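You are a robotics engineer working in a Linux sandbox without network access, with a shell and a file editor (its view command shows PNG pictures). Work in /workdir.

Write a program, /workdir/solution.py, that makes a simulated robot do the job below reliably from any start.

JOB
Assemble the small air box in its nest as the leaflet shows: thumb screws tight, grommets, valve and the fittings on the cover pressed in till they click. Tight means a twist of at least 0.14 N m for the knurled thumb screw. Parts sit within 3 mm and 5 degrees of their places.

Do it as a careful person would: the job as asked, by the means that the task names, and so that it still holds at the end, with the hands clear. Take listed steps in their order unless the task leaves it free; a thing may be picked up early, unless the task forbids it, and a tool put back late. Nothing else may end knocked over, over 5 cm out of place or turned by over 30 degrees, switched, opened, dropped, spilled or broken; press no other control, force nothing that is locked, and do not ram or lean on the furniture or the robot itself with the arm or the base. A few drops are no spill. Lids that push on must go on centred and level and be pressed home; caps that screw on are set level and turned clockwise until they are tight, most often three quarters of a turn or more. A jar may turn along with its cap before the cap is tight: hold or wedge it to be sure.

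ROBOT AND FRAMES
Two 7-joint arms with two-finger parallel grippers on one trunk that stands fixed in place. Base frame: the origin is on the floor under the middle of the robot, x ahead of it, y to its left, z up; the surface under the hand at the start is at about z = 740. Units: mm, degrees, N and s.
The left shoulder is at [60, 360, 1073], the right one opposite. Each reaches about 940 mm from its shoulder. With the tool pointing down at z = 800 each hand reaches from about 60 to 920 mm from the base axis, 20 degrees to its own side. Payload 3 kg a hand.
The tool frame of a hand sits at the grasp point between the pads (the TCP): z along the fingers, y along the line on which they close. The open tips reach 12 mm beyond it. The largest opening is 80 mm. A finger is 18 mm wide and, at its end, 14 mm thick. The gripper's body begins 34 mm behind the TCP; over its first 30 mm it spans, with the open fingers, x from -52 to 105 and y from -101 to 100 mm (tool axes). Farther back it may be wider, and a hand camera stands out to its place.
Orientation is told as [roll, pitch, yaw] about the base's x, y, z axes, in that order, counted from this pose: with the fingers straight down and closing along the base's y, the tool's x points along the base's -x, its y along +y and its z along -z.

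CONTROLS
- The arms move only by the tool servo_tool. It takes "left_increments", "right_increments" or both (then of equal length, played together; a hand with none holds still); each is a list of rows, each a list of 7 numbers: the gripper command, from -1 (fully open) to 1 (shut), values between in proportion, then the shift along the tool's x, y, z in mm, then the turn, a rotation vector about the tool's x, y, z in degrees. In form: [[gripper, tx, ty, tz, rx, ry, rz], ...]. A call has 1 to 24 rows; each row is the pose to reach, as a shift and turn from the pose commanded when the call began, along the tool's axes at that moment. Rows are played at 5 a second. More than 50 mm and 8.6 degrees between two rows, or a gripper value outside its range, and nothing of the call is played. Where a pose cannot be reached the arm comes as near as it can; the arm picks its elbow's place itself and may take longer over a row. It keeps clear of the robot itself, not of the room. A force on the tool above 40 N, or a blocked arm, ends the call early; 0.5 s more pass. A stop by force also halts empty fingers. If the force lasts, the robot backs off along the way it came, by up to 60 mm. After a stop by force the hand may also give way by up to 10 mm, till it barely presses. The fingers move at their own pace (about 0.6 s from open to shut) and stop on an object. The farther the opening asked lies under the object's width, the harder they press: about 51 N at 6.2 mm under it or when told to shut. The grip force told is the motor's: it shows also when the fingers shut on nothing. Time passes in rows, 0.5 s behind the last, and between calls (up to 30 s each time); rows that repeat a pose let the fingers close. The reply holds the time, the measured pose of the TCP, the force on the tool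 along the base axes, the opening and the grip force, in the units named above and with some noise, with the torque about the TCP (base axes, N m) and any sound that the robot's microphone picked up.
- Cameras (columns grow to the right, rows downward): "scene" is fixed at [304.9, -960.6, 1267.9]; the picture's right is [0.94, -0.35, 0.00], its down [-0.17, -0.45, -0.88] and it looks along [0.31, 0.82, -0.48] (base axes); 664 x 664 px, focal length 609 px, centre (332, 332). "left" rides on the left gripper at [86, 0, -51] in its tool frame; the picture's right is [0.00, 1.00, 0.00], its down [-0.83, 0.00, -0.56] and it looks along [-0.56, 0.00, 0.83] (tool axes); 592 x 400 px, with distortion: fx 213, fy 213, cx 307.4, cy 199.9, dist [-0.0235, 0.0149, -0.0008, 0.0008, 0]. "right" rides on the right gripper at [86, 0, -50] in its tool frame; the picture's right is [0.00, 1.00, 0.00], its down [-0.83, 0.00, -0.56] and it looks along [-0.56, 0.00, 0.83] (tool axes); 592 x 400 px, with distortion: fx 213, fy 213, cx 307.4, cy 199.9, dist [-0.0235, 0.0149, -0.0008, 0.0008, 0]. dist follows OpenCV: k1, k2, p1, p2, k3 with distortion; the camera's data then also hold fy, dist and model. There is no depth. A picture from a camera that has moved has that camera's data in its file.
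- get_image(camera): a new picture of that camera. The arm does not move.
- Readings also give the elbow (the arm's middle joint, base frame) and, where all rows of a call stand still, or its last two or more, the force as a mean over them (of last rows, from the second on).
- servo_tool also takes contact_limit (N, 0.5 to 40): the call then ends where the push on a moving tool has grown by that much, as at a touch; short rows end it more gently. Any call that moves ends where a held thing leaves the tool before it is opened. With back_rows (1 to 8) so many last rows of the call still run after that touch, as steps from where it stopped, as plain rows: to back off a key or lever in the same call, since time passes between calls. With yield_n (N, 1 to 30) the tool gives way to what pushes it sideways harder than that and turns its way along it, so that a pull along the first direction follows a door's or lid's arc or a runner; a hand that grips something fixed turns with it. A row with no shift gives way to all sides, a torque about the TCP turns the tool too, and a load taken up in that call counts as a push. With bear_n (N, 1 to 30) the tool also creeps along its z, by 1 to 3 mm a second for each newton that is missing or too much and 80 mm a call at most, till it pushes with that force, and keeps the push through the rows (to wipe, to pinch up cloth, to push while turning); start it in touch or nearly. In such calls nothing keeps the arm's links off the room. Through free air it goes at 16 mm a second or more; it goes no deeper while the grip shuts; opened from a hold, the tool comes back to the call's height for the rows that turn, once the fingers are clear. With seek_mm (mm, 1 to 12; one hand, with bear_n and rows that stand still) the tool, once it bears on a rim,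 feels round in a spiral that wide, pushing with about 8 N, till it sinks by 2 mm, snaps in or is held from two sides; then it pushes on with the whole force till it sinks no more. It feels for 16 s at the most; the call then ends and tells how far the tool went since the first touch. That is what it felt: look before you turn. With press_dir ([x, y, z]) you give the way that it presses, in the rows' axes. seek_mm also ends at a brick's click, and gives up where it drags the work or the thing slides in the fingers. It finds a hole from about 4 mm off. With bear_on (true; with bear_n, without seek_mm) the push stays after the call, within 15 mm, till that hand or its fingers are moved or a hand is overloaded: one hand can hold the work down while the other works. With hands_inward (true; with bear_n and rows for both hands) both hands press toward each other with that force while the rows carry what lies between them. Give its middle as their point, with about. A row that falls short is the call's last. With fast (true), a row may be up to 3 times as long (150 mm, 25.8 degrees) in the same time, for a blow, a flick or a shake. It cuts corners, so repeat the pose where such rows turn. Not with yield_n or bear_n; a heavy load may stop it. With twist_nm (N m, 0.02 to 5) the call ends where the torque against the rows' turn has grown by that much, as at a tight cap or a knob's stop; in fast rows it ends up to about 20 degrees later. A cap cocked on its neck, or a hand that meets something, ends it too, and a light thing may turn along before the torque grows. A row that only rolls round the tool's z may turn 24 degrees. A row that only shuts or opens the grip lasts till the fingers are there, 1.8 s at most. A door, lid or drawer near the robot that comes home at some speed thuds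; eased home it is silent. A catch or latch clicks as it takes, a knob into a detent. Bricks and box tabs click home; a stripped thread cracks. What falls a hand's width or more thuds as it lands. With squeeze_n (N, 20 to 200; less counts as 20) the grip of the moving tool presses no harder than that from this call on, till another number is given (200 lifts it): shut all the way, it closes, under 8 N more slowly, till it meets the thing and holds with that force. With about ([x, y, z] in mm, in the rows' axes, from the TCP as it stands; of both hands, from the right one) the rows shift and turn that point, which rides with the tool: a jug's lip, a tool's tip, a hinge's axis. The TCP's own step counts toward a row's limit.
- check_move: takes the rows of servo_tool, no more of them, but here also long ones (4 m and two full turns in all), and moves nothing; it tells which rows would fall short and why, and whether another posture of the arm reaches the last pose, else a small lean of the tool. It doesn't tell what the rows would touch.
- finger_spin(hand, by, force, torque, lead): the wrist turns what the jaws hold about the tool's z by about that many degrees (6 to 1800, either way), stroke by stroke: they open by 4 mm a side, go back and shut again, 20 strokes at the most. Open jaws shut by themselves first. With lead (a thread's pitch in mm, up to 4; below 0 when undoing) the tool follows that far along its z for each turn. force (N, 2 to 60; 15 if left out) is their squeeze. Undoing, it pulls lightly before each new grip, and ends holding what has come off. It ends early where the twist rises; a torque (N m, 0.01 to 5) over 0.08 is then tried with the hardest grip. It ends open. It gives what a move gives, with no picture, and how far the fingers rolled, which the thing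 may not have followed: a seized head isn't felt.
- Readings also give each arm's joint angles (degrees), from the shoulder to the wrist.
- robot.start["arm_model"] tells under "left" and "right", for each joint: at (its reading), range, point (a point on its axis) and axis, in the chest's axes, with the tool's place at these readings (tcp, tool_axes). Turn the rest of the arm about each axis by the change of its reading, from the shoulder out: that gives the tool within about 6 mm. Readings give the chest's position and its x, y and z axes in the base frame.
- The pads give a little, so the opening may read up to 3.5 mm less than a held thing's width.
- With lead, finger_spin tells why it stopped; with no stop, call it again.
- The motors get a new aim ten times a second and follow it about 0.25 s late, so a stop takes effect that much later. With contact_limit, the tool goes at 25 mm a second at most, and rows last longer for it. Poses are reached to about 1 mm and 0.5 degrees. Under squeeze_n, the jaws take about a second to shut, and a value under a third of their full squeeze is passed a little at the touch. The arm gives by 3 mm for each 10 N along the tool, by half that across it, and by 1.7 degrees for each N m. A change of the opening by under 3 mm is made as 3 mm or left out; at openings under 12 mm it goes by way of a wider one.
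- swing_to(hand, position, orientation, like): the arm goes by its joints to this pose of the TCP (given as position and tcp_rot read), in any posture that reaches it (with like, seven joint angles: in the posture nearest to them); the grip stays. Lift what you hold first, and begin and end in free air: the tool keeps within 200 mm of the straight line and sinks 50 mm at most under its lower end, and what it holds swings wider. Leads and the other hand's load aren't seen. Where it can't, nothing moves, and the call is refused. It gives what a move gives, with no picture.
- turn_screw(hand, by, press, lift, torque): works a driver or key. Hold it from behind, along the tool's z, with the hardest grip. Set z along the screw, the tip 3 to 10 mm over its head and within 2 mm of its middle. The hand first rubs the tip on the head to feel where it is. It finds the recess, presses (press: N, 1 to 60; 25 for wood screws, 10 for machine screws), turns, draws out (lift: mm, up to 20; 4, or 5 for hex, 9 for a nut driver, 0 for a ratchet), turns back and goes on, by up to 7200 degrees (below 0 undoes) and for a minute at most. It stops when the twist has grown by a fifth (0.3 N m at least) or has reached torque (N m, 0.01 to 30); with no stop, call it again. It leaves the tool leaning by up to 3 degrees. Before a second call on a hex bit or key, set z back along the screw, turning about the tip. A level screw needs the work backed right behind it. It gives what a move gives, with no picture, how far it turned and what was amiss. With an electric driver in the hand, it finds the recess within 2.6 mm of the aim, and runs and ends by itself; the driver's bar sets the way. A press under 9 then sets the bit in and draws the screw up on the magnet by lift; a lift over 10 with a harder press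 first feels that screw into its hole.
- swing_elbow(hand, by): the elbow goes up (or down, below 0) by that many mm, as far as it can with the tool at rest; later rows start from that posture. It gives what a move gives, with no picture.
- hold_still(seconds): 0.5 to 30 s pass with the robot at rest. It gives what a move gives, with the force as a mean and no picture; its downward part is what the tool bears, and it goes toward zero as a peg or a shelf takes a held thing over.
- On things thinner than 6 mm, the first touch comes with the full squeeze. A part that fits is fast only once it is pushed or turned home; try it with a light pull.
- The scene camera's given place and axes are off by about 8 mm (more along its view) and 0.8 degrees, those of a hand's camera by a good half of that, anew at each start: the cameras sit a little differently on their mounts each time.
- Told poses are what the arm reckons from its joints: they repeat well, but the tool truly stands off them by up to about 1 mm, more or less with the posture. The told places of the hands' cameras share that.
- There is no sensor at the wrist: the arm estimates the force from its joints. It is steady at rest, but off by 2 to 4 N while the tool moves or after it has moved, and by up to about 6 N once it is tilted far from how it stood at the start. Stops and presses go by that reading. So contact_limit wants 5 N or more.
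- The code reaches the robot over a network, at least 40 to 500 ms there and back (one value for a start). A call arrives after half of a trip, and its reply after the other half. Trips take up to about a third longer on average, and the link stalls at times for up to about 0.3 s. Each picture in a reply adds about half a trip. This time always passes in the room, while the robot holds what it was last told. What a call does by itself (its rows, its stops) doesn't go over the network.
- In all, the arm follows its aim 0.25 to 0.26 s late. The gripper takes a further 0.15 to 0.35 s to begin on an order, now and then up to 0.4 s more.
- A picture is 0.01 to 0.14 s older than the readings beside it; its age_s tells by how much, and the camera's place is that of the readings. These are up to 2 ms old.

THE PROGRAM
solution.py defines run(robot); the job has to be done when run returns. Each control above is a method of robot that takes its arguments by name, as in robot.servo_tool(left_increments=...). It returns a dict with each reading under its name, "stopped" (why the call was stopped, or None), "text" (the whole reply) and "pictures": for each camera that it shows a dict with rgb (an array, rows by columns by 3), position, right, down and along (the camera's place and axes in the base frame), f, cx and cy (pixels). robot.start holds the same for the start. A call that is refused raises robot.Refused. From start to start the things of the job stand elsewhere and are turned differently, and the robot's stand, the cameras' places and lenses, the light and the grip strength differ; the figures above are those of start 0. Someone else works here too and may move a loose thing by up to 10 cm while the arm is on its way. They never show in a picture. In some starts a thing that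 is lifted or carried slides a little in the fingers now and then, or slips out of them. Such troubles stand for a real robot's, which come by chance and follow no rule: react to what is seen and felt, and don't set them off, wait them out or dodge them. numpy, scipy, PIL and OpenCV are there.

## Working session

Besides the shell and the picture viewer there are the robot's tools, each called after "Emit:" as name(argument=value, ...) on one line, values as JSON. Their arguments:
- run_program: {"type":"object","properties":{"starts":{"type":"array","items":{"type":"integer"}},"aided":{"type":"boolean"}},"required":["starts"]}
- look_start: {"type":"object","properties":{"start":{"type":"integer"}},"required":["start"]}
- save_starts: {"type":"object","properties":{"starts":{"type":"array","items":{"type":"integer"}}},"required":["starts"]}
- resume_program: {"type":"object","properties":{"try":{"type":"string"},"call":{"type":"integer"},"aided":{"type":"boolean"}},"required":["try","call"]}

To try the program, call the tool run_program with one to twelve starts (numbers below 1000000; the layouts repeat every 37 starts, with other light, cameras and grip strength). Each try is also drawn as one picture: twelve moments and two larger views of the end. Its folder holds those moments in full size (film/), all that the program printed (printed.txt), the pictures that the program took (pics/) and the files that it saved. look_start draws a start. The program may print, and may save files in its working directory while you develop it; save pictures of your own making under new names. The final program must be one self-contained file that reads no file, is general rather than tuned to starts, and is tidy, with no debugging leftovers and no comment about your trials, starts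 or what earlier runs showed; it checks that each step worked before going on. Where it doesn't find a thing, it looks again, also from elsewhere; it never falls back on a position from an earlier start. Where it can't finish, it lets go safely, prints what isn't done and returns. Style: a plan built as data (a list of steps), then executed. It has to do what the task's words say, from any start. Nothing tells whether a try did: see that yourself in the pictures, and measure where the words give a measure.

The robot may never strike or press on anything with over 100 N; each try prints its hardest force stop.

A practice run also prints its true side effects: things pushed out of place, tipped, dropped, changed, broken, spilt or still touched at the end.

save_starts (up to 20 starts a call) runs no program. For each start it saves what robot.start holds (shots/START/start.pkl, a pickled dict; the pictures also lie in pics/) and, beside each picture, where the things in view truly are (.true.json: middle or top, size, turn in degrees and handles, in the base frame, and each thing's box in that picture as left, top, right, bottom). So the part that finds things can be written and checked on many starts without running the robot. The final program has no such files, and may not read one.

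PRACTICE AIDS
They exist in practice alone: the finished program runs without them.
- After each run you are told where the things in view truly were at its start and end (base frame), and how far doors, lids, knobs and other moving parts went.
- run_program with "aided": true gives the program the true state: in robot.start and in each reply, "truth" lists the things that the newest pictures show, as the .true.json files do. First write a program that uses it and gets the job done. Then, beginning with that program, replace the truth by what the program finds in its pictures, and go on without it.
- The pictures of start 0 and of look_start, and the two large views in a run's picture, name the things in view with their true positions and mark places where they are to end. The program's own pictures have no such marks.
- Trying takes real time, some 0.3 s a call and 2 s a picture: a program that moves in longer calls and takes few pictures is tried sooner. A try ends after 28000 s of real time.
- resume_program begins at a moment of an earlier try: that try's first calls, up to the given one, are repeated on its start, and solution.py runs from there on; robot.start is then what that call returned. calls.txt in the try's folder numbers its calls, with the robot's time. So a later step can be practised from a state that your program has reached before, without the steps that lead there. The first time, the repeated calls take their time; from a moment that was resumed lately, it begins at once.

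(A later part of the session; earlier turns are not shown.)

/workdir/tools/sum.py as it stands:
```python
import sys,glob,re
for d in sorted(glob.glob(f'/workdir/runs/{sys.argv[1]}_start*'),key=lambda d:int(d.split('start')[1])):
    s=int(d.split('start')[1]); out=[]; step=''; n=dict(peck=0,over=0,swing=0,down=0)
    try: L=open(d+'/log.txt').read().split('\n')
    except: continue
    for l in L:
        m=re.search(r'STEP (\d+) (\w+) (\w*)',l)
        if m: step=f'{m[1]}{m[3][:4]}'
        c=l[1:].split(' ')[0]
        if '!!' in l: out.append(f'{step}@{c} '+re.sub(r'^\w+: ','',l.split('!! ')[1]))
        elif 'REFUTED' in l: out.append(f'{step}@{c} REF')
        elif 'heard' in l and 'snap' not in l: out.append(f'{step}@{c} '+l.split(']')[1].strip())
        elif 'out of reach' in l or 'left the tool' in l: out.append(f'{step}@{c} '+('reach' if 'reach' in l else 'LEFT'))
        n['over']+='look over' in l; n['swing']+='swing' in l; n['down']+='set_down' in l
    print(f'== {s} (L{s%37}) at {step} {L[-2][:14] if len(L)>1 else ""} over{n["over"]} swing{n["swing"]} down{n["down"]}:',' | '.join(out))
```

```bash
cd /workdir && cat runs/032_start83/log.txt | cut -c1-200 | head -400
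```

```text
[0 0s] STEP 0 survey  try 1 cpu 1
[9 10s]   look over [ 269.  939. -640.  450.]
[28 33s]       swing_elbow
[29 35s]       swing_elbow
[40 48s]       swing_elbow
[41 50s]       swing_elbow
[57 72s]       swing_elbow
[58 73s]       swing_elbow
[73 92s]       swing_elbow
[78 98s]       swing_elbow
[79 99s]       swing_elbow
[82 102s]       swing_elbow
[89 109s]       swing_elbow
[96 118s]       swing_elbow
[102 128s]   stock(44 views): cover[ 427.4 -382.3  768.8] t0 s0.58 grid[629.2 251.1 744.5] t0 s0.50 filter[439.8 216.5 758. ] t0 s0.71 cap[ 710.5 -412.3  765.4] t0 s0.69 valve[598.3 244.2 747.8] t90 s
[102 128s] leaflet [(array([ 14.3, 248.4,  -0. ]), np.float64(0.66))] mounts (array([-2.1, -2. ,  2.9]), array([-0.6, -0.2, -0.1]), array([-0.9,  0.3, -0.1])) (array([  1.4,   1.2, -11.3]), array([-0.
[103 148s] STEP 1 fit_part grommet try 1 cpu 24
[111 166s]   measured grommet[719.7 267.8 749. ] t0 s0.60 local [-317.8  159.9    9. ] moved 0.6 0 (was s0.72)
[111 166s]   way L w22/36 d0y15-u0y-90 t0 (0.1/0.1)
[112 166s]       swing_elbow
[113 168s]       swing_elbow
[119 180s]     feel -0.2 z759.3 xy[-0.3  0.5] 
[120 181s]     grip True w14.4/21.6 gf8.5
[122 183s]     load [-0.2  0.7 -0.9] [0.2 2.8 0. ] s0.42 w14.4 gf8.8
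[122 183s]   insert
[125 189s]     load [-0.1  0.3 -0.2] [ 0.1 -2.   0. ] s0.41 w14.4 gf8.8
[125 189s]     sighted housing [-0.   0.5 -0.3] -0.3 s0.37 n1
[132 199s]     feel 2.1 z778.7 xy[-0.1 -0. ] touch
[134 201s]   released at [-118.7  -33.5   20.3] tilt 0.2
[135 202s] STEP 2 press grommet try 1 cpu 27
[137 203s]       swing_elbow
[138 204s]       swing_elbow
[140 210s]     feel 5.8 z788.8 xy[ 0.6 -0. ] touch
[141 210s]      heard snap
[141 212s]     bear(30, 8) d[ 0.2  0.2 -1.2] z787.6 F[-12.2   6.5  30. ]
[143 214s] STEP 3 fit_part grommet try 1 cpu 27
[150 224s]       swing_elbow
[153 234s]   measured grommet[730.9 214.4 749. ] t0 s0.63 local [-264.4  171.1    9. ] moved 0.6 0 (was s0.66)
[153 234s]   way L w22/36 d0y-45-u0y-90 t0 (0.1/0.1)
[155 236s]       swing_elbow
[156 237s]       swing_elbow
[162 250s]     feel 0.2 z759.7 xy[ 0.2 -0.1] 
[163 250s]      stopped: stopped in row 1 (left hand): the held thing left the tool; the commanded pose is now the measured one
[163 251s]     grip True w15.2/21.6 gf6.8
[165 253s]     load [-0.1  0.6  0.2] [0.2 1.4 0. ] s0.39 w15.2 gf7.5
[165 253s]   insert
[167 255s]       swing_elbow
[169 259s]     load [-0.2  0.4 -0.2] [-0.2  2.3  0. ] s0.30 w15.2 gf7.3
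[169 259s]     sighted housing [ 0.1 -0.6  1.1] 0.3 s0.56 n1
[173 263s]     load [-0.1 -0.1 -0.1] [-0.2  1.   0. ] s0.30 w15.2 gf7.1
[173 263s]     sighted housing [ 0.3 -0.5  1.1] 0.2 s0.51 n1
[180 274s]     feel 0.1 z779.4 xy[ 0.5 -0.1] 
[182 277s]   released at [118.6 -32.7  19.6] tilt 0.4
[183 278s] STEP 4 press grommet try 1 cpu 29
[185 279s]       swing_elbow
[186 280s]       swing_elbow
[188 285s]     feel 5.9 z788.9 xy[ 0.7 -0.7] touch
[189 285s]      heard snap
[189 287s]     bear(30, 8) d[ 0.4 -0.4 -1.3] z787.6 F[-8.4  8.4 29. ]
[191 289s] STEP 5 fit_part grommet try 1 cpu 29
[198 300s]       swing_elbow
[201 310s]   measured grommet[633.8 298.8 749. ] t0 s0.48 local [-348.8   74.     9. ] moved 0.2 0 (was s0.50)
[201 310s]   way L w22/36 u0y180-u0y-90 t0 (0.3/0.3)
[203 312s]       swing_elbow
[204 313s]       swing_elbow
[211 330s]     feel 0.3 z763.8 xy[-0.1 -0.1] 
[212 332s]     grip True w15.2/21.6 gf7.1
[214 333s]     load [-0.1  0.7  0. ] [0.3 1.4 0. ] s0.43 w15.2 gf7.5
[214 333s]   insert
[216 335s]       swing_elbow
[218 342s]     load [-0.2 -0.5  0.5] [-0.4  0.4  0. ] s0.35 w19.2 gf31.0
[218 342s]     sighted housing [ 0.2 -0.5  0.7] 0.1 s0.48 n1
[222 345s]     load [ 0.  -0.4  0.2] [-0.2 -1.7  0. ] s0.28 w19.6 gf31.3
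[222 345s]     sighted housing [-0.1 -0.5  0.8] 0.1 s0.45 n1
[229 355s]     feel 0.3 z784.4 xy[0.2 0.2] 
[231 358s]   released at [118.2  34.4  19.6] tilt 0.3
[232 358s] STEP 6 press grommet try 1 cpu 32
[235 364s]     feel 5.9 z788.9 xy[-0.  -0.1] touch
[236 364s]      heard snap
[236 366s]     bear(30, 8) d[ 0.  -0.2 -1.3] z787.6 F[-13.4  11.2  30.4]
[238 368s] STEP 7 fit_part bush try 1 cpu 32
[248 387s]   measured bush[739.1 164.7 752.5] t0 s0.69 local [-214.7  179.3   12.5] moved 0.1 0 (was s0.56)
[248 387s]   way L w13/27 d0y-45-u0y-90 t0 (0.1/0.1)
[250 389s]       swing_elbow
[251 391s]       swing_elbow
[257 403s]     feel -0.0 z766.5 xy[-0.3  0.1] 
[258 405s]     grip True w12.8/13.4 gf28.7
[260 406s]     load [-0.3  0.  -0.2] [ 0.3  0.1 -0. ] s0.62 w12.8 gf28.4
[260 406s]   insert
[262 408s]       swing_elbow
[264 412s]     load [-0.1 -0.3  0. ] [ 0.7 -0.7 -0.1] s0.49 w12.8 gf28.7
[264 412s]     sighted housing [0.6 0.4 0.5] -0.0 s0.42 n1
[266 413s]     load [ 0. -0.  0.] [ 0.3  0.4 -0.1] s0.52 w12.8 gf28.2
[266 413s]     sighted housing [0.2 0.5 0.6] -0.2 s0.39 n1
[273 423s]     feel 10.0 z800.8 xy[ 0.  -0.3] touch
[277 428s]     feel 10.8 z801.6 xy[-0.2 -0. ] touch
[280 432s]     feel 0.2 z791.0 xy[0.  0.2] 
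[282 434s]   released at [-117.8  -33.4   24.8] tilt 0.1
[283 435s] STEP 8 press bush try 1 cpu 34
[285 436s]       swing_elbow
[286 437s]       swing_elbow
[288 443s]     feel 4.0 z795.5 xy[ 0.4 -0.9] touch
[289 445s]     bear(25, 8) d[ 0.1  0.  -0.2] z795.3 F[-8.7  3.  23.6]
[291 448s] STEP 9 fit_part bush try 1 cpu 34
[293 449s]       swing_elbow
[294 450s]       swing_elbow
[300 461s]       swing_elbow
[303 471s]   measured bush[ 701.9 -169.8  755.4] t0 s0.53 local [119.8 142.2  15.4] moved 0.2 0 (was s0.48)
[303 471s]   way R w13/27 u0y-75-d0y90 t0 (0.3/0.3)
[305 473s]       swing_elbow
[312 489s]     feel 0.5 z773.9 xy[0.2 0.3] 
[313 491s]     grip True w12.4/13.4 gf27.1
[315 492s]     load [-0.2 -0.1 -0.3] [ 0.2 -3.   0. ] s0.44 w12.4 gf26.6
[315 492s]   insert
[317 494s]       swing_elbow
[320 502s]     load [ 0.  -0.4  0.3] [ 0.3  1.3 -0. ] s0.42 w12.4 gf26.6
[320 502s]     sighted housing [ 0.3 -1.1 -0. ] -0.2 s0.53 n1
[324 506s]     load [-0.  -0.1 -0.1] [ 0.6 -0.3 -0. ] s0.45 w12.4 gf26.2
[324 506s]     sighted housing [ 0.4 -0.8  0.2] -0.1 s0.52 n1
[328 513s]     feel 0.0 z795.2 xy[-0.3 -0.2] 
[330 515s]   released at [118.8 -34.2  24.2] tilt 0.1
[331 516s] STEP 10 press bush try 1 cpu 36
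[334 522s]     feel 4.1 z795.6 xy[0.  0.2] touch
[335 524s]     bear(25, 8) d[ 1.   0.1 -0.5] z795.1 F[-7.  -3.7 24.2]
[337 526s] STEP 11 fit_part bush try 1 cpu 36
[343 536s]       swing_elbow
[347 546s]   measured bush[787.   50.9 745.8] t80 s0.52 local [-101.   227.2    5.8] moved 0.9 1 (was s0.42)
[347 546s]   way L w13/21 d10y-14-d10y120 t80 (2.7/2.7) > R w13/27 u35y120-d45y75 t0 (0.6/1.2)
[349 553s]       swing_elbow
[354 566s]     feel -0.2 z757.9 xy[-0.4 -0.3] 
[355 568s]     grip True w12.4/13.4 gf25.8
[357 569s]     load [-0.1  0.1 -0.9] [-0.1  2.   0.7] s0.52 w12.4 gf26.0
[357 569s]   set_down
[359 571s]       swing_elbow
[362 583s]     feel 2.2 z757.3 xy[0.3 0.1] touch
[364 586s]   released at [  60.6 -233.6    3.7] tilt 79.8
[366 587s]       swing_elbow
[373 605s]       swing_elbow
[374 609s]       swing_elbow
[376 613s]   measured bush[321.  -99.9 745.8] t80 s0.51 local [  49.9 -238.8    5.8] moved 0.9 0 (was s0.52)
[376 613s]   way R w13/27 u35y120-d45y75 t0 (0.6/1.2)
[381 624s]     feel 0.2 z756.7 xy[ 0.1 -0.1] 
[382 626s]     grip True w12.4/13.4 gf29.6
[384 627s]     load [ 0.1  0.1 -0.4] [-0.  -0.7  0. ] s0.58 w12.4 gf29.0
[384 627s]   insert
[387 634s]     load [ 0.1 -0.6  0.4] [ 0.2 -0.9 -0.2] s0.42 w12.4 gf29.0
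[387 634s]     sighted housing [0.4 0.2 0.4] 0.1 s0.42 n1
[394 644s]     feel 0.3 z791.1 xy[-0.6 -0.6] 
[396 646s]   released at [118.5  33.9  24.7] tilt 0.2
[397 647s] STEP 12 press bush try 1 cpu 45
[399 648s]       swing_elbow
[400 650s]       swing_elbow
[402 658s]     feel 3.6 z795.1 xy[ 0.5 -0. ] touch
[403 660s]     bear(25, 8) d[ 1.  -0.1 -0.3] z794.8 F[-8.4 -2.2 24.6]
[405 662s] STEP 13 fit_part baffle try 1 cpu 45
[409 665s]       swing_elbow
[414 679s]   measured baffle[ 696.7 -281.9  752.8] t0 s0.61 local [231.8 137.   12.8] moved 0.2 0 (was s0.58)
[414 679s]   way R w12/26 u0y90-u0y-0 t0 (0.1/0.2)
[415 679s]       swing_elbow
[421 693s]     feel 0.4 z767.4 xy[0.3 0.3] 
[422 695s]     grip True w11.2/11.5 gf23.1
[424 696s]     load [ 0.1  0.2 -0.6] [-0.3  1.4 -0.1] s0.74 w11.2 gf23.0
[424 696s]   insert
[426 698s]       swing_elbow
[428 703s]     load [ 0.1 -0.1 -0.3] [-0.9 -1.6 -0.1] s0.59 w11.2 gf28.9
[428 703s]     sighted housing [ 0.1 -0.3  0.3] 0.0 s0.50 n1
[432 707s]     load [ 0.1 -0.1 -0.3] [ 0.  -0.5  0. ] s0.59 w11.2 gf29.0
[432 707s]     sighted housing [-0.4 -0.5  0.3] 0.0 s0.51 n1
[439 718s]     feel 0.8 z776.0 xy[ 0.2 -0. ] 
[441 721s]   released at [-17.5  -0.1  11.6] tilt 0.3
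[447 727s]       swing_elbow
[448 728s]       swing_elbow
[450 734s]     sighted housing [-0.1 -0.6  0.1] 0.0 s0.46 n3
[450 734s]   seat [0.5 0.8 1. ] tilt 0.5 yaw -0.18
[451 735s] STEP 14 fit_part valve try 1 cpu 47
[452 735s]       swing_elbow
[453 737s]       swing_elbow
[460 750s]       swing_elbow
[461 751s]       swing_elbow
[464 759s]   measured valve[598.2 244.2 747.8] t90 s0.58 local [-294.2   38.4    7.8] moved 0.5 0 (was s0.55)
[464 759s]   way L* w16/22 u9r9y-170-u4y122 t90 (3.3/3.3)
[466 769s]       swing_elbow
[467 770s]       swing_elbow
[473 780s]     feel 0.3 z757.8 xy[-0.1 -0. ] 
[474 782s]     grip True w14.0/15.6 gf22.1
[476 783s]     load [-0.1  0.1  0.4] [ 0.  -0.5 -0.5] s0.49 w14.0 gf22.0
[476 783s]   set_down
[478 785s]       swing_elbow
[479 786s]       swing_elbow
[481 793s]     feel 1.7 z757.9 xy[-0.3 -0.3] 
[483 796s]   released at [  42.6 -244.8    7.4] tilt 90.1
[485 798s]       swing_elbow
[486 799s]       swing_elbow
[494 813s]   measured valve[ 320.3 -101.3  747.8] t90 s0.54 local [  51.3 -239.5    7.8] moved 1.3 1 (was s0.49)
[494 813s]   way L w16/30 d30y121-u52y-150 t0 (1.1/2.6) > L w16/30 d8y-150-d8y135 t0 (0.6/2.9)
[496 820s]       swing_elbow
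[503 836s]     feel 0.4 z756.9 xy[0.8 0.8] 
[504 838s]     grip True w14.0/15.5 gf18.7
[506 839s]     load [-0.  -0.1 -0.3] [-0.   0.4 -0. ] s0.46 w14.0 gf18.4
[506 839s]   set_down
[508 841s]       swing_elbow
[510 850s]     feel 2.5 z762.2 xy[ 0.1 -0.3] touch
[512 853s]   released at [ -69.1 -182.1    0.4] tilt 7.9
[519 866s]       swing_elbow
[520 868s]       swing_elbow
[522 871s]   measured valve[378.  19. 749.] t0 s0.65 local [ -69.  -181.8    9. ] moved 1.0 8 (was s0.46)
[522 871s]   way R w16/30 d7y-135-d8y135 t0 (0.6/2.9)
[523 871s]       swing_elbow
[528 889s] !! fit_part: the valve has moved
[529 890s] STEP 14 fit_part valve try 2 cpu 63
[535 900s]   measured valve[376.9  18.7 748.7] t10 s0.00 local [ -68.7 -182.8    8.7] moved 1.1 10 (was s0.65)
[535 900s]   REFUTED valve[378.  19. 749.] t0 s0.65
[535 900s]   look over [ 260.  528. -131.  169.]
[536 900s]       swing_elbow
[537 902s]       swing_elbow
[539 906s]       swing_to
[544 914s]       swing_elbow
[556 933s]   stock(8 views): valve[342.7 -17.1 747.8] t90 s0.57 | missing []
[563 944s]   measured valve[342.9 -17.1 747.8] t90 s0.59 local [ -32.9 -216.9    7.8] moved 0.2 2 (was s0.57)
[563 944s]   way L w16/30 u53y-138-d29y165 t0 (2.2/3.2) > L w16/30 d8y105-d8y135 t0 (0.6/2.9)
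[570 961s]     feel 0.1 z758.8 xy[-0.5 -0.4] 
[571 963s]     grip True w14.0/15.5 gf24.2
[573 965s]     load [0.  0.8 1. ] [-0.7 -1.4  0.5] s0.60 w14.0 gf23.6
[573 965s]   set_down
[576 974s]     feel 2.4 z760.6 xy[0.3 0.2] touch
[578 976s]   released at [ 109.7 -219.8    0.4] tilt 0.2
[587 991s]   measured valve[ 339.9 -159.1  749. ] t0 s0.67 local [ 109.1 -219.9    9. ] moved 0.8 0 (was s0.60)
[587 991s]   way L w16/30 d7y-180-d8y135 t0 (0.6/2.9)
[588 991s]       swing_elbow
[589 993s]       swing_elbow
[595 1007s]     feel 0.5 z762.2 xy[ 0.7 -0.2] 
[596 1008s]     grip True w14.4/15.5 gf21.6
[598 1010s]     load [-0.2 -0.1 -0.4] [ 0.3  1.4 -0. ] s0.54 w14.4 gf21.1
[598 1010s]   insert
[600 1012s]       swing_elbow
[602 1016s]     load [-0.2  0.1  0. ] [ 0.3 -0.2 -0. ] s0.55 w14.4 gf22.5
[602 1016s]     sighted housing [-0.7 -0.5  1.1] -0.1 s0.54 n1
[606 1020s]     load [-0.2  0.1  0.2] [-0.1 -0.   0. ] s0.56 w14.8 gf23.3
[606 1020s]     sighted housing [-0.8 -0.7  1.2] -0.2 s0.52 n1
[610 1026s]     feel 7.8 z782.4 xy[0.1 0.5] touch
[611 1026s]      heard snap
[611 1026s]      stopped: stopped in row 3 (left hand): it sank and bears again, or is held from two sides; the commanded pose is now the measured one
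[611 1031s]     bear(20, 3){'seek_mm': 3} d[ 0.   0.4 -9.2] z773.2 F[-3.1  0.   0.4]
[613 1034s]   released at [-56.3 -23.   11.4] tilt 0.9
[614 1035s] STEP 15 press valve try 1 cpu 73
[617 1043s]     feel 4.8 z782.8 xy[ 0.4 -0.2] touch
[618 1045s]     bear(30, 8) d[ 1.1 -0.7 -0.5] z782.3 F[-12.1   6.6  28.2]
[620 1048s] STEP 16 fit_part grid try 1 cpu 73
[627 1059s]   measured grid[628.6 250.5 744.2] t0 s0.48 local [-300.5   68.8    4.2] moved 0.4 0 (was s0.50)
[627 1059s]   way L w11/25 u0y-80-u0y-90 t0 (0.3/0.3)
[629 1062s]     sighted housing [ 0.3 -0.3  0.4] -0.1 s0.68 n1
[635 1072s]     feel -0.2 z754.0 xy[-0.5 -0.4] 
[636 1074s]     grip True w11.2/10.7 gf32.5
[638 1075s]     load [ 0.1 -0.1 -0.2] [-0.7  0.  -0. ] s0.52 w11.2 gf32.0
[638 1075s]   insert
[641 1080s]     load [ 0.1 -0.1 -0. ] [-0. -0.  0.] s0.51 w11.2 gf32.4
[644 1087s]     feel 0.8 z788.4 xy[ 0.2 -0.4] 
[646 1090s]   released at [ 0.7  0.4 34.4] tilt 0.1
[653 1103s]     sighted housing [ 0.2 -1.   0.5] -0.1 s0.61 n3
[653 1103s]   seat [-1.3 -0.2  0.3] tilt 0.5 yaw 0.13
[654 1104s] STEP 17 fit_part filter try 1 cpu 75
[655 1104s]       swing_elbow
[657 1110s]       swing_elbow
[658 1111s]       swing_elbow
[664 1125s]   measured filter[439.8 216.  757.8] t0 s0.66 local [-266.  -120.    17.8] moved 0.8 0 (was s0.71)
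[664 1125s]   way R w10/24 u7y108-u7y90 t0 (0.5/0.5)
[665 1125s]       swing_elbow
[667 1129s]     sighted housing [ 0.6 -0.7 -0.3] -0.1 s0.68 n1
[672 1138s]     feel -0.1 z778.9 xy[0.4 0.1] 
[673 1140s]     grip True w11.6/10.5 gf39.4
[675 1141s]     load [-0.   0.2  0.1] [ 0.7  0.  -0.1] s0.74 w11.6 gf39.4
[675 1141s]   insert
[678 1146s]     load [ 0.1  0.2 -0.2] [0.3 0.  0. ] s0.68 w11.6 gf38.8
[685 1156s]     feel 0.8 z823.1 xy[-0.7 -0.1] 
[687 1159s]   released at [ 1.   0.1 44. ] tilt 0.4
[692 1164s]       swing_elbow
[694 1170s]     sighted housing [ 0.5 -0.5  0.1] -0.0 s0.61 n3
[694 1170s]   seat [0.1 0.1 0.2] tilt 0.1 yaw -0.08
[695 1171s] STEP 18 fit_part cover try 1 cpu 77
[701 1182s]   measured cover[ 427.8 -382.1  768.9] t0 s0.54 local [ 332.1 -131.9   28.9] moved 0.4 0 (was s0.58)
[701 1182s]   way R w44/58 u15y-75-u15y-0 t0 (0.2/0.3)
[703 1185s]     sighted housing [ 0.5 -0.2 -0.6] -0.1 s0.57 n1
[709 1195s]     feel 0.6 z794.0 xy[-0.2  0.1] 
[710 1197s]     grip True w45.6/44.0 gf48.8
[712 1198s]     load [ 0.6 -0.2 -0.8] [-0.6 -0.2 -0.4] s0.56 w45.6 gf48.8
[712 1198s]   insert
[715 1204s]     load [ 0.3  0.2 -0.2] [0.2 0.2 0.1] s0.46 w45.6 gf49.1
[722 1214s]     feel 2.2 z855.7 xy[-0.3  0.7] touch
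[724 1216s]   released at [-0.8 -0.  64. ] tilt 0.4
[730 1222s]       swing_elbow
[731 1224s]       swing_elbow
[733 1230s]     sighted housing [ 0.5 -0.1  0.5] -0.3 s0.44 n3
[733 1230s]   seat [-0.5 -0.1 -0. ] tilt 0.2 yaw -0.03
[734 1231s] STEP 19 fit_part screw try 1 cpu 79
[735 1231s]       swing_elbow
[738 1240s]       swing_elbow
[739 1242s]       swing_elbow
[745 1255s]   measured screw[747.8  21.8 765.2] t0 s0.60 local [-71.8 188.   25.2] moved 0.5 0 (was s0.52)
[745 1255s]   way L w21/35 d0y-45-u0y-75 t0 (0.1/0.1)
[746 1255s]       swing_elbow
[752 1268s]     feel 0.5 z787.5 xy[-0.2 -0.3] 
[753 1269s]     grip True w20.4/21.3 gf36.3
[755 1271s]     load [-0.1  0.2 -0.3] [-0.3  0.7  0. ] s0.64 w20.4 gf36.4
[755 1271s]   insert
[758 1275s]     load [-0.  -0.   0.2] [ 0.3  0.6 -0. ] s0.57 w20.4 gf36.6
[758 1275s]     sighted cover [ 0.8 -0.3  0.2] -0.2 s0.49 n1
[765 1285s]     feel 0.1 z849.1 xy[ 0.3 -0.8] 
[767 1288s]   released at [70.8 77.6 65.4] tilt 0.5
[768 1288s] STEP 20 run_down screw try 1 cpu 82
[770 1290s]     sighted cover [ 0.6 -0.4  0.3] -0.2 s0.51 n1
[774 1296s]     feel -0.2 z845.7 xy[-0.3  0.1] 
[775 1298s]     grip True w20.4/21.3 gf38.4
[777 1364s]     spin 1130.0 z843.8
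[778 1364s]      stopped: the twist at the wrist rose to the torque asked for
[778 1432s]     spin 852.0 z842.0
[780 1434s] STEP 21 fit_part screw try 1 cpu 82
[782 1436s]       swing_elbow
[790 1455s]   measured screw[748.1 -26.6 764.9] t0 s0.60 local [-23.5 188.4  24.9] moved 0.5 0 (was s0.51)
[790 1455s]   way R w21/35 d0y-30-d0y105 t0 (0.1/0.1)
[791 1455s]       swing_elbow
[792 1457s]       swing_elbow
[798 1467s]     feel 0.3 z787.0 xy[-0.1 -0.2] 
[799 1469s]     grip True w20.8/21.3 gf36.9
[801 1470s]     load [-0.3  0.3 -0.1] [-0.2 -1.3 -0. ] s0.52 w20.8 gf36.6
[801 1470s]   insert
[804 1477s]     load [-0.3 -0.1  0.6] [-0.9  1.  -0. ] s0.52 w20.8 gf36.5
[804 1477s]     sighted cover [ 0.2 -0.5  0.4] -0.6 s0.45 n1
[808 1480s]     load [-0.2  0.1  0.4] [-1.   1.7 -0. ] s0.58 w20.8 gf36.5
[808 1480s]     sighted cover [ 0.1 -0.5  0.3] -0.5 s0.44 n1
[810 1482s]     load [-0.3 -0.1  0.2] [-0.5  1.3 -0. ] s0.59 w20.8 gf36.4
[810 1482s]     sighted cover [ 0.3 -0.5  0.5] -0.7 s0.43 n1
[817 1492s]     feel -0.5 z850.5 xy[ 0.2 -0.5] 
[819 1494s]   released at [-70.3 -76.   65.9] tilt 0.2
[820 1495s] STEP 22 run_down screw try 1 cpu 84
[821 1495s]       swing_elbow
[822 1496s]       swing_elbow
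[824 1499s]     sighted cover [ 0.3 -0.5  0.5] -0.6 s0.45 n1
[828 1505s]     feel 0.2 z846.9 xy[ 0.4 -0.4] 
[829 1506s]     grip True w20.8/21.3 gf38.2
[831 1572s]     spin 1080.0 z843.6
[832 1634s]     spin 900.0 z840.2
[833 1634s]      stopped: the twist at the wrist rose to the torque asked for
[833 1656s]     spin 11.0 z840.2
[835 1659s] STEP 23 fit_part screw try 1 cpu 84
[842 1667s]       swing_elbow
[843 1668s]       swing_elbow
[845 1674s]   measured screw[644.8 124.7 747.9] t75 s0.33 local [-174.7   85.     7.9] moved 0.9 3 (was s0.43)
[846 1674s]       swing_elbow
[847 1676s]       swing_elbow
[854 1685s]       swing_elbow
[856 1689s]   measured screw[644.7 124.5 747.9] t75 s0.33 local [-174.5   85.     7.9] moved 1.0 1 (was s0.43)
[856 1689s]   REFUTED screw[645.3 125.2 747.4] t75 s0.43
[858 1691s]       swing_elbow
[863 1701s]       swing_elbow
[865 1707s]   measured screw[ 668.7 -226.9  750.7] t90 s0.39 local [176.8 109.   10.7] moved 0.6 1 (was s0.43)
[873 1719s]   measured screw[ 668.6 -227.   750.6] t90 s0.42 local [177.  108.8  10.6] moved 0.5 1 (was s0.43)
[873 1719s]   way R w21/35 d17r15y74-u82y164 t0 (2.3/4.3)
[875 1721s]       swing_elbow
[876 1722s]       swing_elbow
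[882 1734s]     feel -0.9 z761.3 xy[-0.6 -0.3] 
[883 1735s]     grip True w20.0/21.3 gf38.7
[885 1737s]     load [-0.1 -0.  -0.1] [0.1 2.5 0.4] s0.52 w20.0 gf38.5
[885 1737s]   insert
[888 1744s]     load [ 0.1  0.4 -0.6] [-0.1 -1.8 -0.4] s0.56 w20.0 gf38.2
[888 1744s]     sighted cover [ 0.5 -1.4  0.1] -0.2 s0.45 n1
[892 1750s]     feel -0.6 z839.2 xy[-0.1  0.3] 
[894 1753s]   released at [ 70.2 -77.2  64.8] tilt 0.4
[895 1754s] STEP 24 run_down screw try 1 cpu 88
[899 1762s]     sighted cover [ 0.2 -0.5  0.5] -0.2 s0.41 n1
[903 1768s]     feel 0.1 z846.4 xy[ 0.2 -0.4] 
[904 1770s]     grip True w20.8/21.3 gf38.3
[906 1833s]     spin 970.0 z843.1
[907 1895s]     spin 900.0 z841.3
[908 1895s]      stopped: the twist at the wrist rose to the torque asked for
[908 1919s]     spin 111.0 z841.6
[910 1921s] STEP 25 fit_part screw try 1 cpu 88
[910 1921s]   look over [495. 795. -25. 275.]
[919 1933s]       swing_elbow
[920 1934s]       swing_elbow
[931 1954s]   stock(8 views): | missing ['screw']
[931 1954s]   look over [450. 750.  60. 360.]
[932 1954s]       swing_elbow
[947 1977s]       swing_elbow
[948 1978s]       swing_elbow
[950 1983s]   stock(8 views): | missing ['screw']
[950 1983s]   look over [ 450.  750. -200.  100.]
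[951 1983s]       swing_elbow
[961 2007s]       swing_elbow
[962 2008s]       swing_elbow
[970 2019s]   stock(8 views): | missing ['screw']
[970 2019s]   look over [670. 970.  60. 360.]
[972 2029s]       swing_to
[986 2051s]       swing_elbow
[987 2053s]       swing_elbow
[990 2057s]       swing_elbow
[992 2061s]   stock(8 views): | missing ['screw']
[992 2061s]   look over [ 670.  970. -200.  100.]
[993 2061s]       swing_elbow
[995 2069s]       swing_elbow
[996 2070s]       swing_elbow
```

```bash
cd /workdir && export OMP_NUM_THREADS=1 OPENBLAS_NUM_THREADS=1 && python3 tools/sum.py 032 | cut -c1-1500; for f in runs/0{27,30,31,32}*/log.txt; do grep -H -B3 -A4 "left the tool" $f | cut -c1-170 | sed 's#runs/##;s#/log.txt##' | grep -v swing; done | head -150
```

```text
== 74 (L0) at 41 [1416 3199s] ! over3 swing144 down3: 5grom@232 REF | 5grom@232 the grommet is not where it was set down | 18cove@717 REF | 30scre@1118 heard pop | 30scre@1119 heard pop | 10bush@1134 heard pop | 41@1416 DONE t=3199 cpu=119 mem=332
== 77 (L3) at 7bush [7183 12239s]  over289 swing1351 down1: 16grid@463 the grid can't be fitted with this grasp | 18cove@668 heard pop | 8bush@753 the bush does not sit as deep as it should | 7bush@765 REF | 7bush@821 REF | 7bush@1186 REF | 7bush@1492 no bush is to be seen | 7bush@1893 REF | 7bush@2199 no bush is to be seen | 7bush@2251 REF | 7bush@2609 REF | 7bush@2915 no bush is to be seen | 7bush@2971 REF | 7bush@3324 REF | 7bush@3621 no bush is to be seen | 7bush@3680 REF | 7bush@4052 REF | 7bush@4348 no bush is to be seen | 7bush@4407 REF | 7bush@4773 REF | 7bush@5058 no bush is to be seen | 7bush@5116 REF | 7bush@5477 REF | 7bush@5780 no bush is to be seen | 7bush@5838 REF | 7bush@6190 REF | 7bush@6486 no bush is to be seen | 7bush@6541 REF | 7bush@6920 REF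 | 7bush@7181 no bush is to be seen | 7bush@7183 FAILED at 7 t=12239 cpu=475 mem=338
== 79 (L5) at 1grom [1795 3077s] ! over30 swing254 down6: 3grom@161 LEFT | 3grom@161 the left arm stopped: stopped in row 10 (left hand): the held thing left the tool; the commanded pose is now the measured one | 3grom@185 LEFT | 5grom@273 REF | 5grom@301 REF | 5grom@393 the jaws did not close on the grommet as planned | 5grom@423 the grommet has moved | 5grom@450 the grommet has moved | 5grom@469 REF | 5grom@503 REF | 5grom@530 REF | 5grom@566 REF | 5grom@684 heard pop | 2grom@698 the grommet does not sit as deep as it should | 1grom@729 LEFT | 1grom@729 the left arm stopped: stopped in row 2 (left hand): the held thing left the tool; the commanded pose is now the measured one | 1grom@780 REF | 1grom@889 REF | 1grom@929 heard pop | 4grom@955 the grommet does not sit as deep as it should | 3grom@989 the jaws did not close on the grommet as planned | 3grom@1023 the grommet is not in the hand | 3grom@1072 REF | 3grom@1111 REF | 3grom@1152 REF | 3grom@1246 heard pop | 3grom@1379 the grommet does not go in | 2grom@1394 the grommet does not sit as deep as it should | 1grom@1406 REF | 1grom@1468 LEFT | 1grom@1468 the left arm stopped: stopped in row 24 (left hand): the held thing left the tool; the commanded pose is now the measured one | 1grom@1630 the grommet does not go in | 1grom@1652 the hand met something on its way to the grommet | 1grom@1674 LEFT | 2grom@1745 the grommet does not sit as deep as it should | 1grom@1764 the hand met something on its way to the grommet | 1grom@
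== 81 (L7) at 7bush [7418 10984s]  over314 swing1267 down4: 5grom@271 LEFT | 5grom@271 the right arm stopped: stopped in row 1 (right hand): the held thing left the tool; the commanded pose is now the measured one | 13baff@481 LEFT | 13baff@481 the right arm stopped: stopped in row 4 (right hand): the held thing left the tool; the commanded pose is now the measured one | 13baff@538 REF | 13baff@584 REF | 13baff@687 REF | 13baff@737 REF | 13baff@827 REF | 13baff@861 REF | 13baff@989 REF | 13baff@1036 REF | 13baff@1114 the baffle has moved | 13baff@1137 the jaws did not close on the baffle as planned | 13baff@1156 REF | 13baff@1201 heard pop, pop | 13baff@1202 the jaws did not close on the baffle as planned | 8bush@1207 the bush does not sit as deep as it should | 7bush@1215 REF | 7bush@1912 no bush is to be seen | 7bush@2605 no bush is to be seen | 7bush@3292 no bush is to be seen | 7bush@3985 no bush is to be seen | 7bush@4667 no bush is to be seen | 7bush@5350 no bush is to be seen | 7bush@6049 no bush is to be seen | 7bush@6736 no bush is to be seen | 7bush@7416 no bush is to be seen | 7bush@7418 FAILED at 7 t=10984 cpu=644 mem=328
== 83 (L9) at 41 [1665 3332s] ! over19 swing185 down7: 3grom@163 LEFT | 14valv@528 the valve has moved | 14valv@535 REF | 23scre@856 REF | 33elbo@1466 the elbow can't be fitted with this grasp | 33elbo@1494 the elbow can't be fitted with this grasp | 41@1665 DONE t=3332 cpu=174 mem=324
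== 90 (L16) at 26scre [1419 2810s] ! over13 swing127 down7: 3grom@163 LEFT | 3grom@163 the left arm stopped: stopped in row 1 (left hand): the held thing left the tool; the commanded pose is now the measured one | 5grom@292 LEFT | 13baff@472 REF | 13baff@514 REF | 13baff@549 REF | 13baff@598 REF | 26scre@1417 no way for the right hand | 26scre@1418 no way for the right hand | 26scre@1418 no way for the right hand | 26scre@1418 no way for the right hand | 26scre@1418 no way for the right hand | 26scre@1418 no way for the right hand | 26scre@1418 no way for the right hand | 26scre@1418 no way for the right hand | 26scre@1418 no way for the right hand | 26scre@1418 no way for the right hand | 26scre@1419 FAILED at 26 t=2810 cpu=156 mem=331
== 105 (L31) at 7bush [6682 11684s]  over289 swing958 down6: 14valv@515 the jaws did not close on the valve as planned | 14valv@592 the valve can't be fitted with this grasp | 16grid@673 REF | 17filt@728 the filter can't be fitted with this grasp | 19scre@941 heard pop | 19scre@942 heard pop | 8bush@948 the bush does not sit as deep as it should | 7bush@957 REF | 7bush@1040 REF | 7bush@1634 no bush is to be seen | 7bush@2261 no bush is to be seen | 7bush@2883 no bush is to be seen | 7bush@3514 no bush is to be seen | 7bush@4155 no bush is to be seen | 7bush@4779 no bush is to be seen | 7bush@5413 no bush is to be seen | 7bush@6052 no bush is to be seen | 7bush@6680 no bush is to be seen | 7bush@6682 FAILED at 7 t=11684 cpu=496 mem=328
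== 110 (L36) at 7bush [3603 6338s] ! over106 swing535 down2: 1grom@117 the grommet has moved | 3grom@180 REF | 14valv@476 the valve can't be fitted with this grasp | 21scre@802 heard thud | 22scre@813 a screw does not stand in its hole | 21scre@822 REF | 21scre@835 REF | 23scre@998 heard pop | 24scre@1024 heard pop | 8bush@1031 the bush does not sit as deep as it should | 7bush@1044 REF | 7bush@1167 REF | 7bush@1468 REF | 7bush@1758 no bush is to be seen | 7bush@1842 the hand met something on its way to the bush | 7bush@1867 REF | 7bush@2293 the hand met something on its way to the bush | 7bush@2333 the jaws did not close on the bush as planned | 7bush@2347 REF | 7bush@2418 the hand met something on its way to the bush | 7bush@2451 the hand met something on its way to the bush | 7bush@2476 REF | 7bush@2840 REF | 7bush@3157 no bush is to be seen | 7bush@3195 REF | 7bush@3562 the hand met something on its way to the bush | 7bush@3599 the hand met something on its way to the bush | 7bush@3603 FAILED at 7 t=6338 cpu=379 mem=328
027_start0-[165 273s]   measured grommet[ 818.8 -208.1  759. ] t30 s0.55 local [158.5 208.3  19. ] moved 0.6 2 (was s0.59)
027_start0-[165 273s]   way R* w23/35 d19y-29-u2y6 t30 (1.4/3.8)
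027_start0-[171 296s]     feel 0.4 z769.5 xy[-0.4 -0.5] 
027_start0:[173 298s]      stopped: stopped in row 3 (right hand): the held thing left the tool; the commanded pose is now the measured one
027_start0:[173 299s] !! fit_part: the right arm stopped: stopped in row 3 (right hand): the held thing left the tool; the commanded pose is now the measured
027_start0-[175 300s]     load [-0.1 -0.2  0.2] [0.6 2.3 0.1] s0.39 w19.4 gf3.0
027_start0-[175 300s]   set_down
027_start0-[179 314s]     feel 0.3 z760.6 xy[0.1 0.1] 
027_start0-[181 316s]   released at [ -94.1 -201.7    2.4] tilt 29.3
027_start31-[172 340s]     feel -0.0 z756.8 xy[-0.2  0.1] 
027_start31-[175 343s]     load [-0.3 -0.2 -0.3] [-0.5 -0.5  0.3] s0.39 w18.6 gf3.0
027_start31-[175 343s]   insert
027_start31:[177 345s]      stopped: stopped in row 9 (right hand): the held thing left the tool; the commanded pose is now the measured one
027_start31:[177 348s] !! fit_part: the right arm stopped: stopped in row 9 (right hand): the held thing left the tool; the commanded pose is now the measure
027_start31-[179 349s]     load [0.  0.6 0.2] [ 0.3  6.3 -0.1] s0.46 w18.3 gf2.8
027_start31-[179 349s]   set_down
027_start31-[181 358s]     feel 1.1 z759.5 xy[-0.2  0.4] 
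027_start31-[183 361s]   released at [ -90.7 -200.1   -0.9] tilt 0.0
--
027_start31-[202 395s]   insert
027_start31-[205 401s]     load [0.1 0.1 4.2] [-0.3 -2.3  0. ] s0.40 w18.6 gf3.2
027_start31-[205 401s]     sighted housing [-0.3 -0.  -0.6] -0.1 s0.45 n1
027_start31:[206 401s]      stopped: stopped in row 1 (right hand): the held thing left the tool; the commanded pose is now the measured one
027_start31:[206 402s] !! fit_part: the right arm stopped: stopped in row 1 (right hand): the held thing left the tool; the commanded pose is now the measure
027_start31-[208 403s]     load [-0.1  0.6  0.4] [-1.  1.  0.] s0.41 w18.3 gf1.9
027_start31-[208 403s]   set_down
027_start31-[211 414s]     feel 1.4 z763.8 xy[0.9 0.2] 
027_start31-[213 416s]   released at [ -90.4 -198.9   -0.6] tilt 0.2
--
027_start31-[327 658s]   measured grommet[363.7 -64.  749. ] t180 s0.56 local [  13.7 -246.2    9. ] moved 8.2 82 (was s0.39)
027_start31-[327 658s]   way R w13/27 d30y105-u44y120 t90 (1.9/4.4) > R w22/36 d30y120-u60y-105 t0 (0.5/1.6)
027_start31-[334 680s]     feel -0.6 z763.6 xy[ 0. -0.] 
027_start31:[335 680s]      stopped: stopped in row 1 (right hand): the held thing left the tool; the commanded pose is now the measured one
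027_start31-[337 684s] !! fit_part: the grommet is not in the hand
027_start31-[340 687s]   search grommet [363.6 -64.5 803.6]
027_start31-[357 712s]   measured bush[470.  -83.2 752.5] t0 s0.59 local [  33.1 -140.    12.5] moved 0.4 0 (was s0.48)
027_start31-[357 712s]   stock(8 views): grommet[363.4 -62.9 749. ] t180 s0.57 | missing []
027_start7-[109 176s]   insert
027_start7-[112 180s]     load [-0.1 -0.4  2.9] [ 0.2 -0.3 -0. ] s0.40 w18.3 gf2.8
027_start7-[112 180s]     sighted housing [ 0.3  0.2 -0.5] 0.3 s0.31 n1
027_start7:[115 182s]      stopped: stopped in row 1 (left hand): the held thing left the tool; the commanded pose is now the measured one
027_start7:[115 183s] !! fit_part: the left arm stopped: stopped in row 1 (left hand): the held thing left the tool; the commanded pose is now the measured o
027_start7-[117 184s]     load [0.1 0.1 1.8] [-0.1  2.   0. ] s0.42 w18.3 gf1.9
027_start7-[117 184s]   set_down
027_start7-[120 192s]     feel 1.3 z763.7 xy[ 0.2 -0.1] 
027_start7-[122 195s]   released at [ 110.2 -179.9   -0.6] tilt 0.1
--
027_start7-[262 462s]   measured grommet[333.7  78.9 749. ] t180 s0.52 local [-130.2 -224.7    9. ] moved 5.0 0 (was s0.26)
027_start7-[262 462s]   way L w13/27 d30y105-u44y180 t90 (1.9/4.4) > R w22/36 u37y-0-d45y90 t0 (1.4/2.0)
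027_start7-[268 478s]     feel 0.6 z764.8 xy[-0.  -0.5] 
027_start7:[269 478s]      stopped: stopped in row 1 (left hand): the held thing left the tool; the commanded pose is now the measured one
027_start7-[271 481s] !! fit_part: the grommet is not in the hand
027_start7-[274 484s]   search grommet [333.   79.3 803.6]
027_start7-[290 502s]   stock(8 views): grommet[332.4  79.7 749. ] t180 s0.55 | missing ['bush', 'valve', 'bung', 'cap']
027_start7-[296 515s]   measured grommet[332.2  79.6 749. ] t180 s0.50 local [-130.9 -226.2    9. ] moved 0.3 0 (was s0.55)
027_start7-[296 515s]   way L w13/27 d30y-105-u44y180 t90 (1.9/4.4) > R w22/36 u37y-0-d45y90 t0 (1.4/2.0)
027_start7-[303 533s]     feel -0.1 z764.1 xy[0.3 0. ] 
027_start7:[304 533s]      stopped: stopped in row 1 (left hand): the held thing left the tool; the commanded pose is now the measured one
027_start7-[306 536s] !! fit_part: the grommet is not in the hand
027_start7-[309 538s]   search grommet [332.6  79.  803.8]
027_start7-[326 560s]   stock(8 views): grommet[330.3  78.2 749. ] t180 s0.57 | missing ['bush', 'valve', 'bung', 'cap']
027_start7-[332 572s]   measured grommet[330.3  78.4 749. ] t180 s0.52 local [-129.7 -228.1    9. ] moved 0.1 0 (was s0.57)
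027_start9-[181 296s]     feel 2.0 z761.5 xy[ 0.5 -0.9] touch
027_start9-[184 299s]     load [ 0.1 -0.1  1.2] [-0.4  2.4  0. ] s0.34 w18.4 gf2.7
027_start9-[184 299s]   insert
027_start9:[186 300s]      stopped: stopped in row 7 (left hand): the held thing left the tool; the commanded pose is now the measured one
027_start9:[186 303s] !! fit_part: the left arm stopped: stopped in row 7 (left hand): the held thing left the tool; the commanded pose is now the measured o
027_start9-[188 304s]     load [ 0.  -0.3  1.8] [ 0.3 -0.8 -0. ] s0.32 w18.4 gf1.7
027_start9-[188 304s]   set_down
027_start9-[190 312s]     feel 0.5 z763.0 xy[ 0.3 -0.4] 
027_start9-[192 315s]   released at [  50.5 -239.6   -1.5] tilt 0.3
032_start79-[157 266s]   insert
032_start79:[161 271s]      stopped: stopped in row 10 (left hand): the held thing left the tool; the commanded pose is now the measured one
032_start79:[161 273s] !! fit_part: the left arm stopped: stopped in row 10 (left hand): the held thing left the tool; the commanded pose is now the measured
032_start79-[164 276s] STEP 3 fit_part grommet try 2 cpu 30
--
032_start79-[176 298s]   way R* w22/37 u41y120-u32r7y-74 t0 (5.5/5.9)
032_start79-[184 324s]     feel 1.8 z771.9 xy[0.8 0.1] 
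032_start79:[185 324s]      stopped: stopped in row 1 (right hand): the held thing left the tool; the commanded pose is now the measured one
032_start79-[185 326s]     grip True w16.0/21.6 gf4.8
032_start79-[187 327s]     load [ 0.1 -1.   0.6] [-0.3  2.8 -0.2] s0.40 w16.0 gf4.8
032_start79-[187 327s]   set_down
--
032_start79-[727 1261s]     feel -0.2 z771.5 xy[-0.1 -0.4] 
032_start79-[728 1261s]      stopped: stopped in row 1 (left hand): the force on the tool passed its limit at 40 N (the readings are from after the stop); th
032_start79-[728 1262s]     grip True w17.9/21.6 gf19.1
032_start79:[729 1262s]      stopped: stopped in row 2 (left hand): the held thing left the tool; the commanded pose is now the measured one
032_start79:[729 1263s] !! fit_part: the left arm stopped: stopped in row 2 (left hand): the held thing left the tool; the commanded pose is now the measured
032_start79-[732 1267s] STEP 1 fit_part grommet try 3 cpu 147
032_start79-[732 1267s]   look over [424. 724. -26. 274.]
032_start79-[749 1291s]   measured screw[677.8 173.2 747.9] t75 s0.48 local [-172.5   68.4    7.9] moved 0.2 1 (was s0.51)
032_start79-[749 1291s]   stock(8 views): | missing ['grommet']
--
032_start79-[1464 2524s]     grip True w15.2/21.6 gf5.9
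032_start79-[1466 2526s]     load [0.  1.9 0.9] [ 0.5  2.  -0.4] s0.51 w15.2 gf5.6
032_start79-[1466 2526s]   insert
032_start79:[1468 2528s]      stopped: stopped in row 24 (left hand): the held thing left the tool; the commanded pose is now the measured one
032_start79:[1468 2534s] !! fit_part: the left arm stopped: stopped in row 24 (left hand): the held thing left the tool; the commanded pose is now the measur
032_start79-[1470 2535s]     load [0.  0.3 0.7] [ 0.1  0.4 -0.1] s0.48 w15.2 gf6.0
032_start79-[1470 2535s]   set_down
032_start79-[1473 2546s]     feel 1.1 z758.2 xy[-0.1 -0.6] touch
032_start79-[1475 2549s]   released at [  41.  -240.2   10. ] tilt 90.2
--
032_start79-[1673 2857s]     feel -0.0 z757.2 xy[ 0.5 -0.1] 
032_start79:[1674 2857s]      stopped: stopped in row 1 (left hand): the held thing left the tool; the commanded pose is now the measured one
032_start79-[1674 2859s]     grip True w15.2/21.6 gf5.8
032_start79-[1676 2861s]     load [0.1 1.7 0.4] [ 0.3 -1.6  0.6] s0.53 w15.2 gf7.0
032_start79-[1676 2861s]   set_down
032_start79-[1680 2872s]     feel 3.3 z760.8 xy[-0.1 -0.2] touch
032_start81-[263 442s]   way R w22/36 d22y151-u45y-90 t0 (0.3/0.9)
032_start81-[269 453s]     feel 0.0 z757.5 xy[0.8 0.2] 
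032_start81-[270 454s]     grip True w11.4/21.6 gf27.6
032_start81:[271 454s]      stopped: stopped in row 1 (right hand): the held thing left the tool; the commanded pose is now the measured one
032_start81:[271 455s] !! fit_part: the right arm stopped: stopped in row 1 (right hand): the held thing left the tool; the commanded pose is now the measure
032_start81-[273 456s]     load [-0.3 -0.2  0.6] [ 0.1 -3.3 -0.1] s0.56 w16.1 gf5.7
032_start81-[273 456s]   set_down
032_start81-[277 468s]     feel 3.8 z763.4 xy[-0.   0.4] touch
032_start81-[279 470s]   released at [-130.4 -220.1    1.9] tilt 0.2
--
032_start81-[478 774s]     load [-0.1  0.   0.2] [-0.2  1.   0.1] s0.54 w11.2 gf26.1
032_start81-[478 774s]   insert
032_start81:[481 776s]      stopped: stopped in row 4 (right hand): the held thing left the tool; the commanded pose is now the measured one
032_start81:[481 778s] !! fit_part: the right arm stopped: stopped in row 4 (right hand): the held thing left the tool; the commanded pose is now the measure
032_start81-[484 780s] STEP 13 fit_part baffle try 2 cpu 71
032_start81-[484 780s]   look over [ 486.  786. -503. -203.]
032_start83-[162 250s]     feel 0.2 z759.7 xy[ 0.2 -0.1] 
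032_start83:[163 250s]      stopped: stopped in row 1 (left hand): the held thing left the tool; the commanded pose is now the measured one
032_start83-[163 251s]     grip True w15.2/21.6 gf6.8
032_start83-[165 253s]     load [-0.1  0.6  0.2] [0.2 1.4 0. ] s0.39 w15.2 gf7.5
032_start83-[165 253s]   insert
032_start90-[161 262s]     feel 0.1 z759.7 xy[0.2 0.2] 
032_start90-[162 264s]     grip True w15.6/21.6 gf7.0
032_start90:[163 264s]      stopped: stopped in row 1 (left hand): the held thing left the tool; the commanded pose is now the measured one
032_start90:[163 265s] !! fit_part: the left arm stopped: stopped in row 1 (left hand): the held thing left the tool; the commanded pose is now the measured 
032_start90-[165 266s]     load [0.1 2.5 7.4] [ 0.8  1.7 -0. ] s0.45 w15.6 gf5.7
032_start90-[165 266s]   set_down
--
032_start90-[284 440s]   way R w22/36 u0y-165-d0y90 t0 (0.1/0.1)
032_start90-[291 454s]     feel -0.1 z759.5 xy[-0.1  0.1] 
032_start90:[292 454s]      stopped: stopped in row 1 (right hand): the held thing left the tool; the commanded pose is now the measured one
032_start90-[292 456s]     grip True w14.0/21.6 gf9.9
032_start90-[294 457s]     load [-0.1  0.4  0.2] [-0.   1.6  0. ] s0.41 w16.0 gf4.2
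032_start90-[294 457s]   insertgrep: runs/031*/log.txt: No such file or directory
```

```bash
cd /workdir && ls runs/032_start77 | head -60; ls runs/032_start77/film; cat runs/032_start77/printed.txt | tail -5; grep -n "call 6[5-9][0-9]\|^6[5-9][0-9]" runs/032_start77/calls.txt | head; sed -n '/STEP 18/,/STEP 7 /p' runs/032_start77/log.txt | grep -v swing | cut -c1-160 | head -70
```

```text
calls.txt
film
film.png
log.txt
looks.pkl
pics
printed.txt
solution.py
state1.pkl
state10.pkl
state11.pkl
state12.pkl
state13.pkl
state14.pkl
state15.pkl
state16.pkl
state17.pkl
state18.pkl
state2.pkl
state3.pkl
state4.pkl
state5.pkl
state6.pkl
state7.pkl
state8.pkl
state9.pkl
00_0s.png
01_173s.png
02_646s.png
03_1214s.png
04_2278s.png
05_3103s.png
06_4230s.png
07_5769s.png
08_7857s.png
09_9172s.png
10_10701s.png
11_12239s.png
fit_part: no bush is to be seen
fit_part: no bush is to be seen
fit_part: no bush is to be seen
fit_part: no bush is to be seen
FAILED at 7 t=12239 cpu=475 mem=338
650:650 1166.2 s get_image
651:651 1167.6 s servo_tool
652:652 1168.8 s servo_tool
653:653 1170.0 s servo_tool
654:654 1173.6 s servo_tool
655:655 1175.5 s servo_tool
656:656 1177.1 s servo_tool
657:657 1177.5 s get_image
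658:658 1179.6 s servo_tool
659:659 1185.2 s servo_tool
[632 1132s] STEP 18 fit_part cover try 1 cpu 55
[641 1147s]   measured cover[ 445.1 -274.3  769.1] t0 s0.64 local [ 374.  -164.9   29.1] moved 0.3 0 (was s0.68)
[641 1147s]   way L w44/58 d0y161-d0y-0 t0 (0.2/0.2)
[645 1156s]     sighted housing [0.4 0.8 0.4] 0.0 s0.68 n1
[654 1174s]     feel -0.3 z793.4 xy[-0.5 -0.4] 
[655 1176s]     grip True w45.7/44.0 gf39.7
[657 1177s]     load [ 0.3  0.1 -0.5] [-0.6  0.4 -0.3] s0.59 w45.7 gf40.1
[657 1177s]   insert
[661 1187s]     load [-0.1 -0.2 -0.1] [ 0.  -0.1  0.1] s0.56 w45.7 gf40.2
[667 1197s]     feel 0.0 z855.7 xy[-0.3  0.8] touch
[668 1197s]      heard pop
[669 1200s]   released at [-1.7  0.3 62.6] tilt 0.2
[678 1215s]     sighted housing [0.2 0.5 0.3] 0.0 s0.53 n3
[678 1215s]   seat [-1.2 -0.8  0.3] tilt 0.1 yaw 0.39
[683 1228s]     feel -0.5 z855.7 xy[-0.1  0.5] 
[684 1228s]      stopped: stopped in row 1 (left hand): the force on the tool passed its limit at 40 N (the readings are from after the stop); the commanded pos
[684 1230s]     grip True w46.1/44.0 gf40.1
[701 1256s]     sighted housing [0.1 0.6 0.4] 0.0 s0.51 n3
[701 1256s]   seat [ 0.3  0.9 -0.1] tilt 0.2 yaw -0.41
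[706 1269s]     feel -0.4 z855.1 xy[0.1 0.2] 
[707 1271s]     grip True w45.7/44.0 gf40.0
[725 1298s]     sighted housing [0.  0.5 0.2] 0.0 s0.55 n3
[725 1298s]   seat [-0.9 -0.1  0. ] tilt 0.0 yaw 0.04
[728 1308s]     feel 0.3 z855.7 xy[ 0.1 -0.1] 
[729 1310s]     grip True w45.7/44.0 gf40.3
[746 1336s]     sighted housing [-0.3  0.5  0.6] 0.0 s0.53 n3
[746 1336s]   seat [ 0.4  1.4 -0.4] tilt 0.1 yaw -0.15
[746 1336s] STEP 2 press grommet try 2 cpu 58
[746 1336s] STEP 4 press grommet try 2 cpu 58
[746 1336s] STEP 6 press grommet try 2 cpu 58
[746 1336s] STEP 8 press bush try 2 cpu 58
[751 1352s]     feel 6.5 z798.0 xy[0.7 1.5] touch
[752 1354s]     bear(25, 8) d[ 1.8  7.1 -8.4] z789.6 F[ 1.   7.5 24.1]
[753 1356s] !! press: the bush does not sit as deep as it should
[754 1358s] STEP 7 fit_part bush try 2 cpu 58
```

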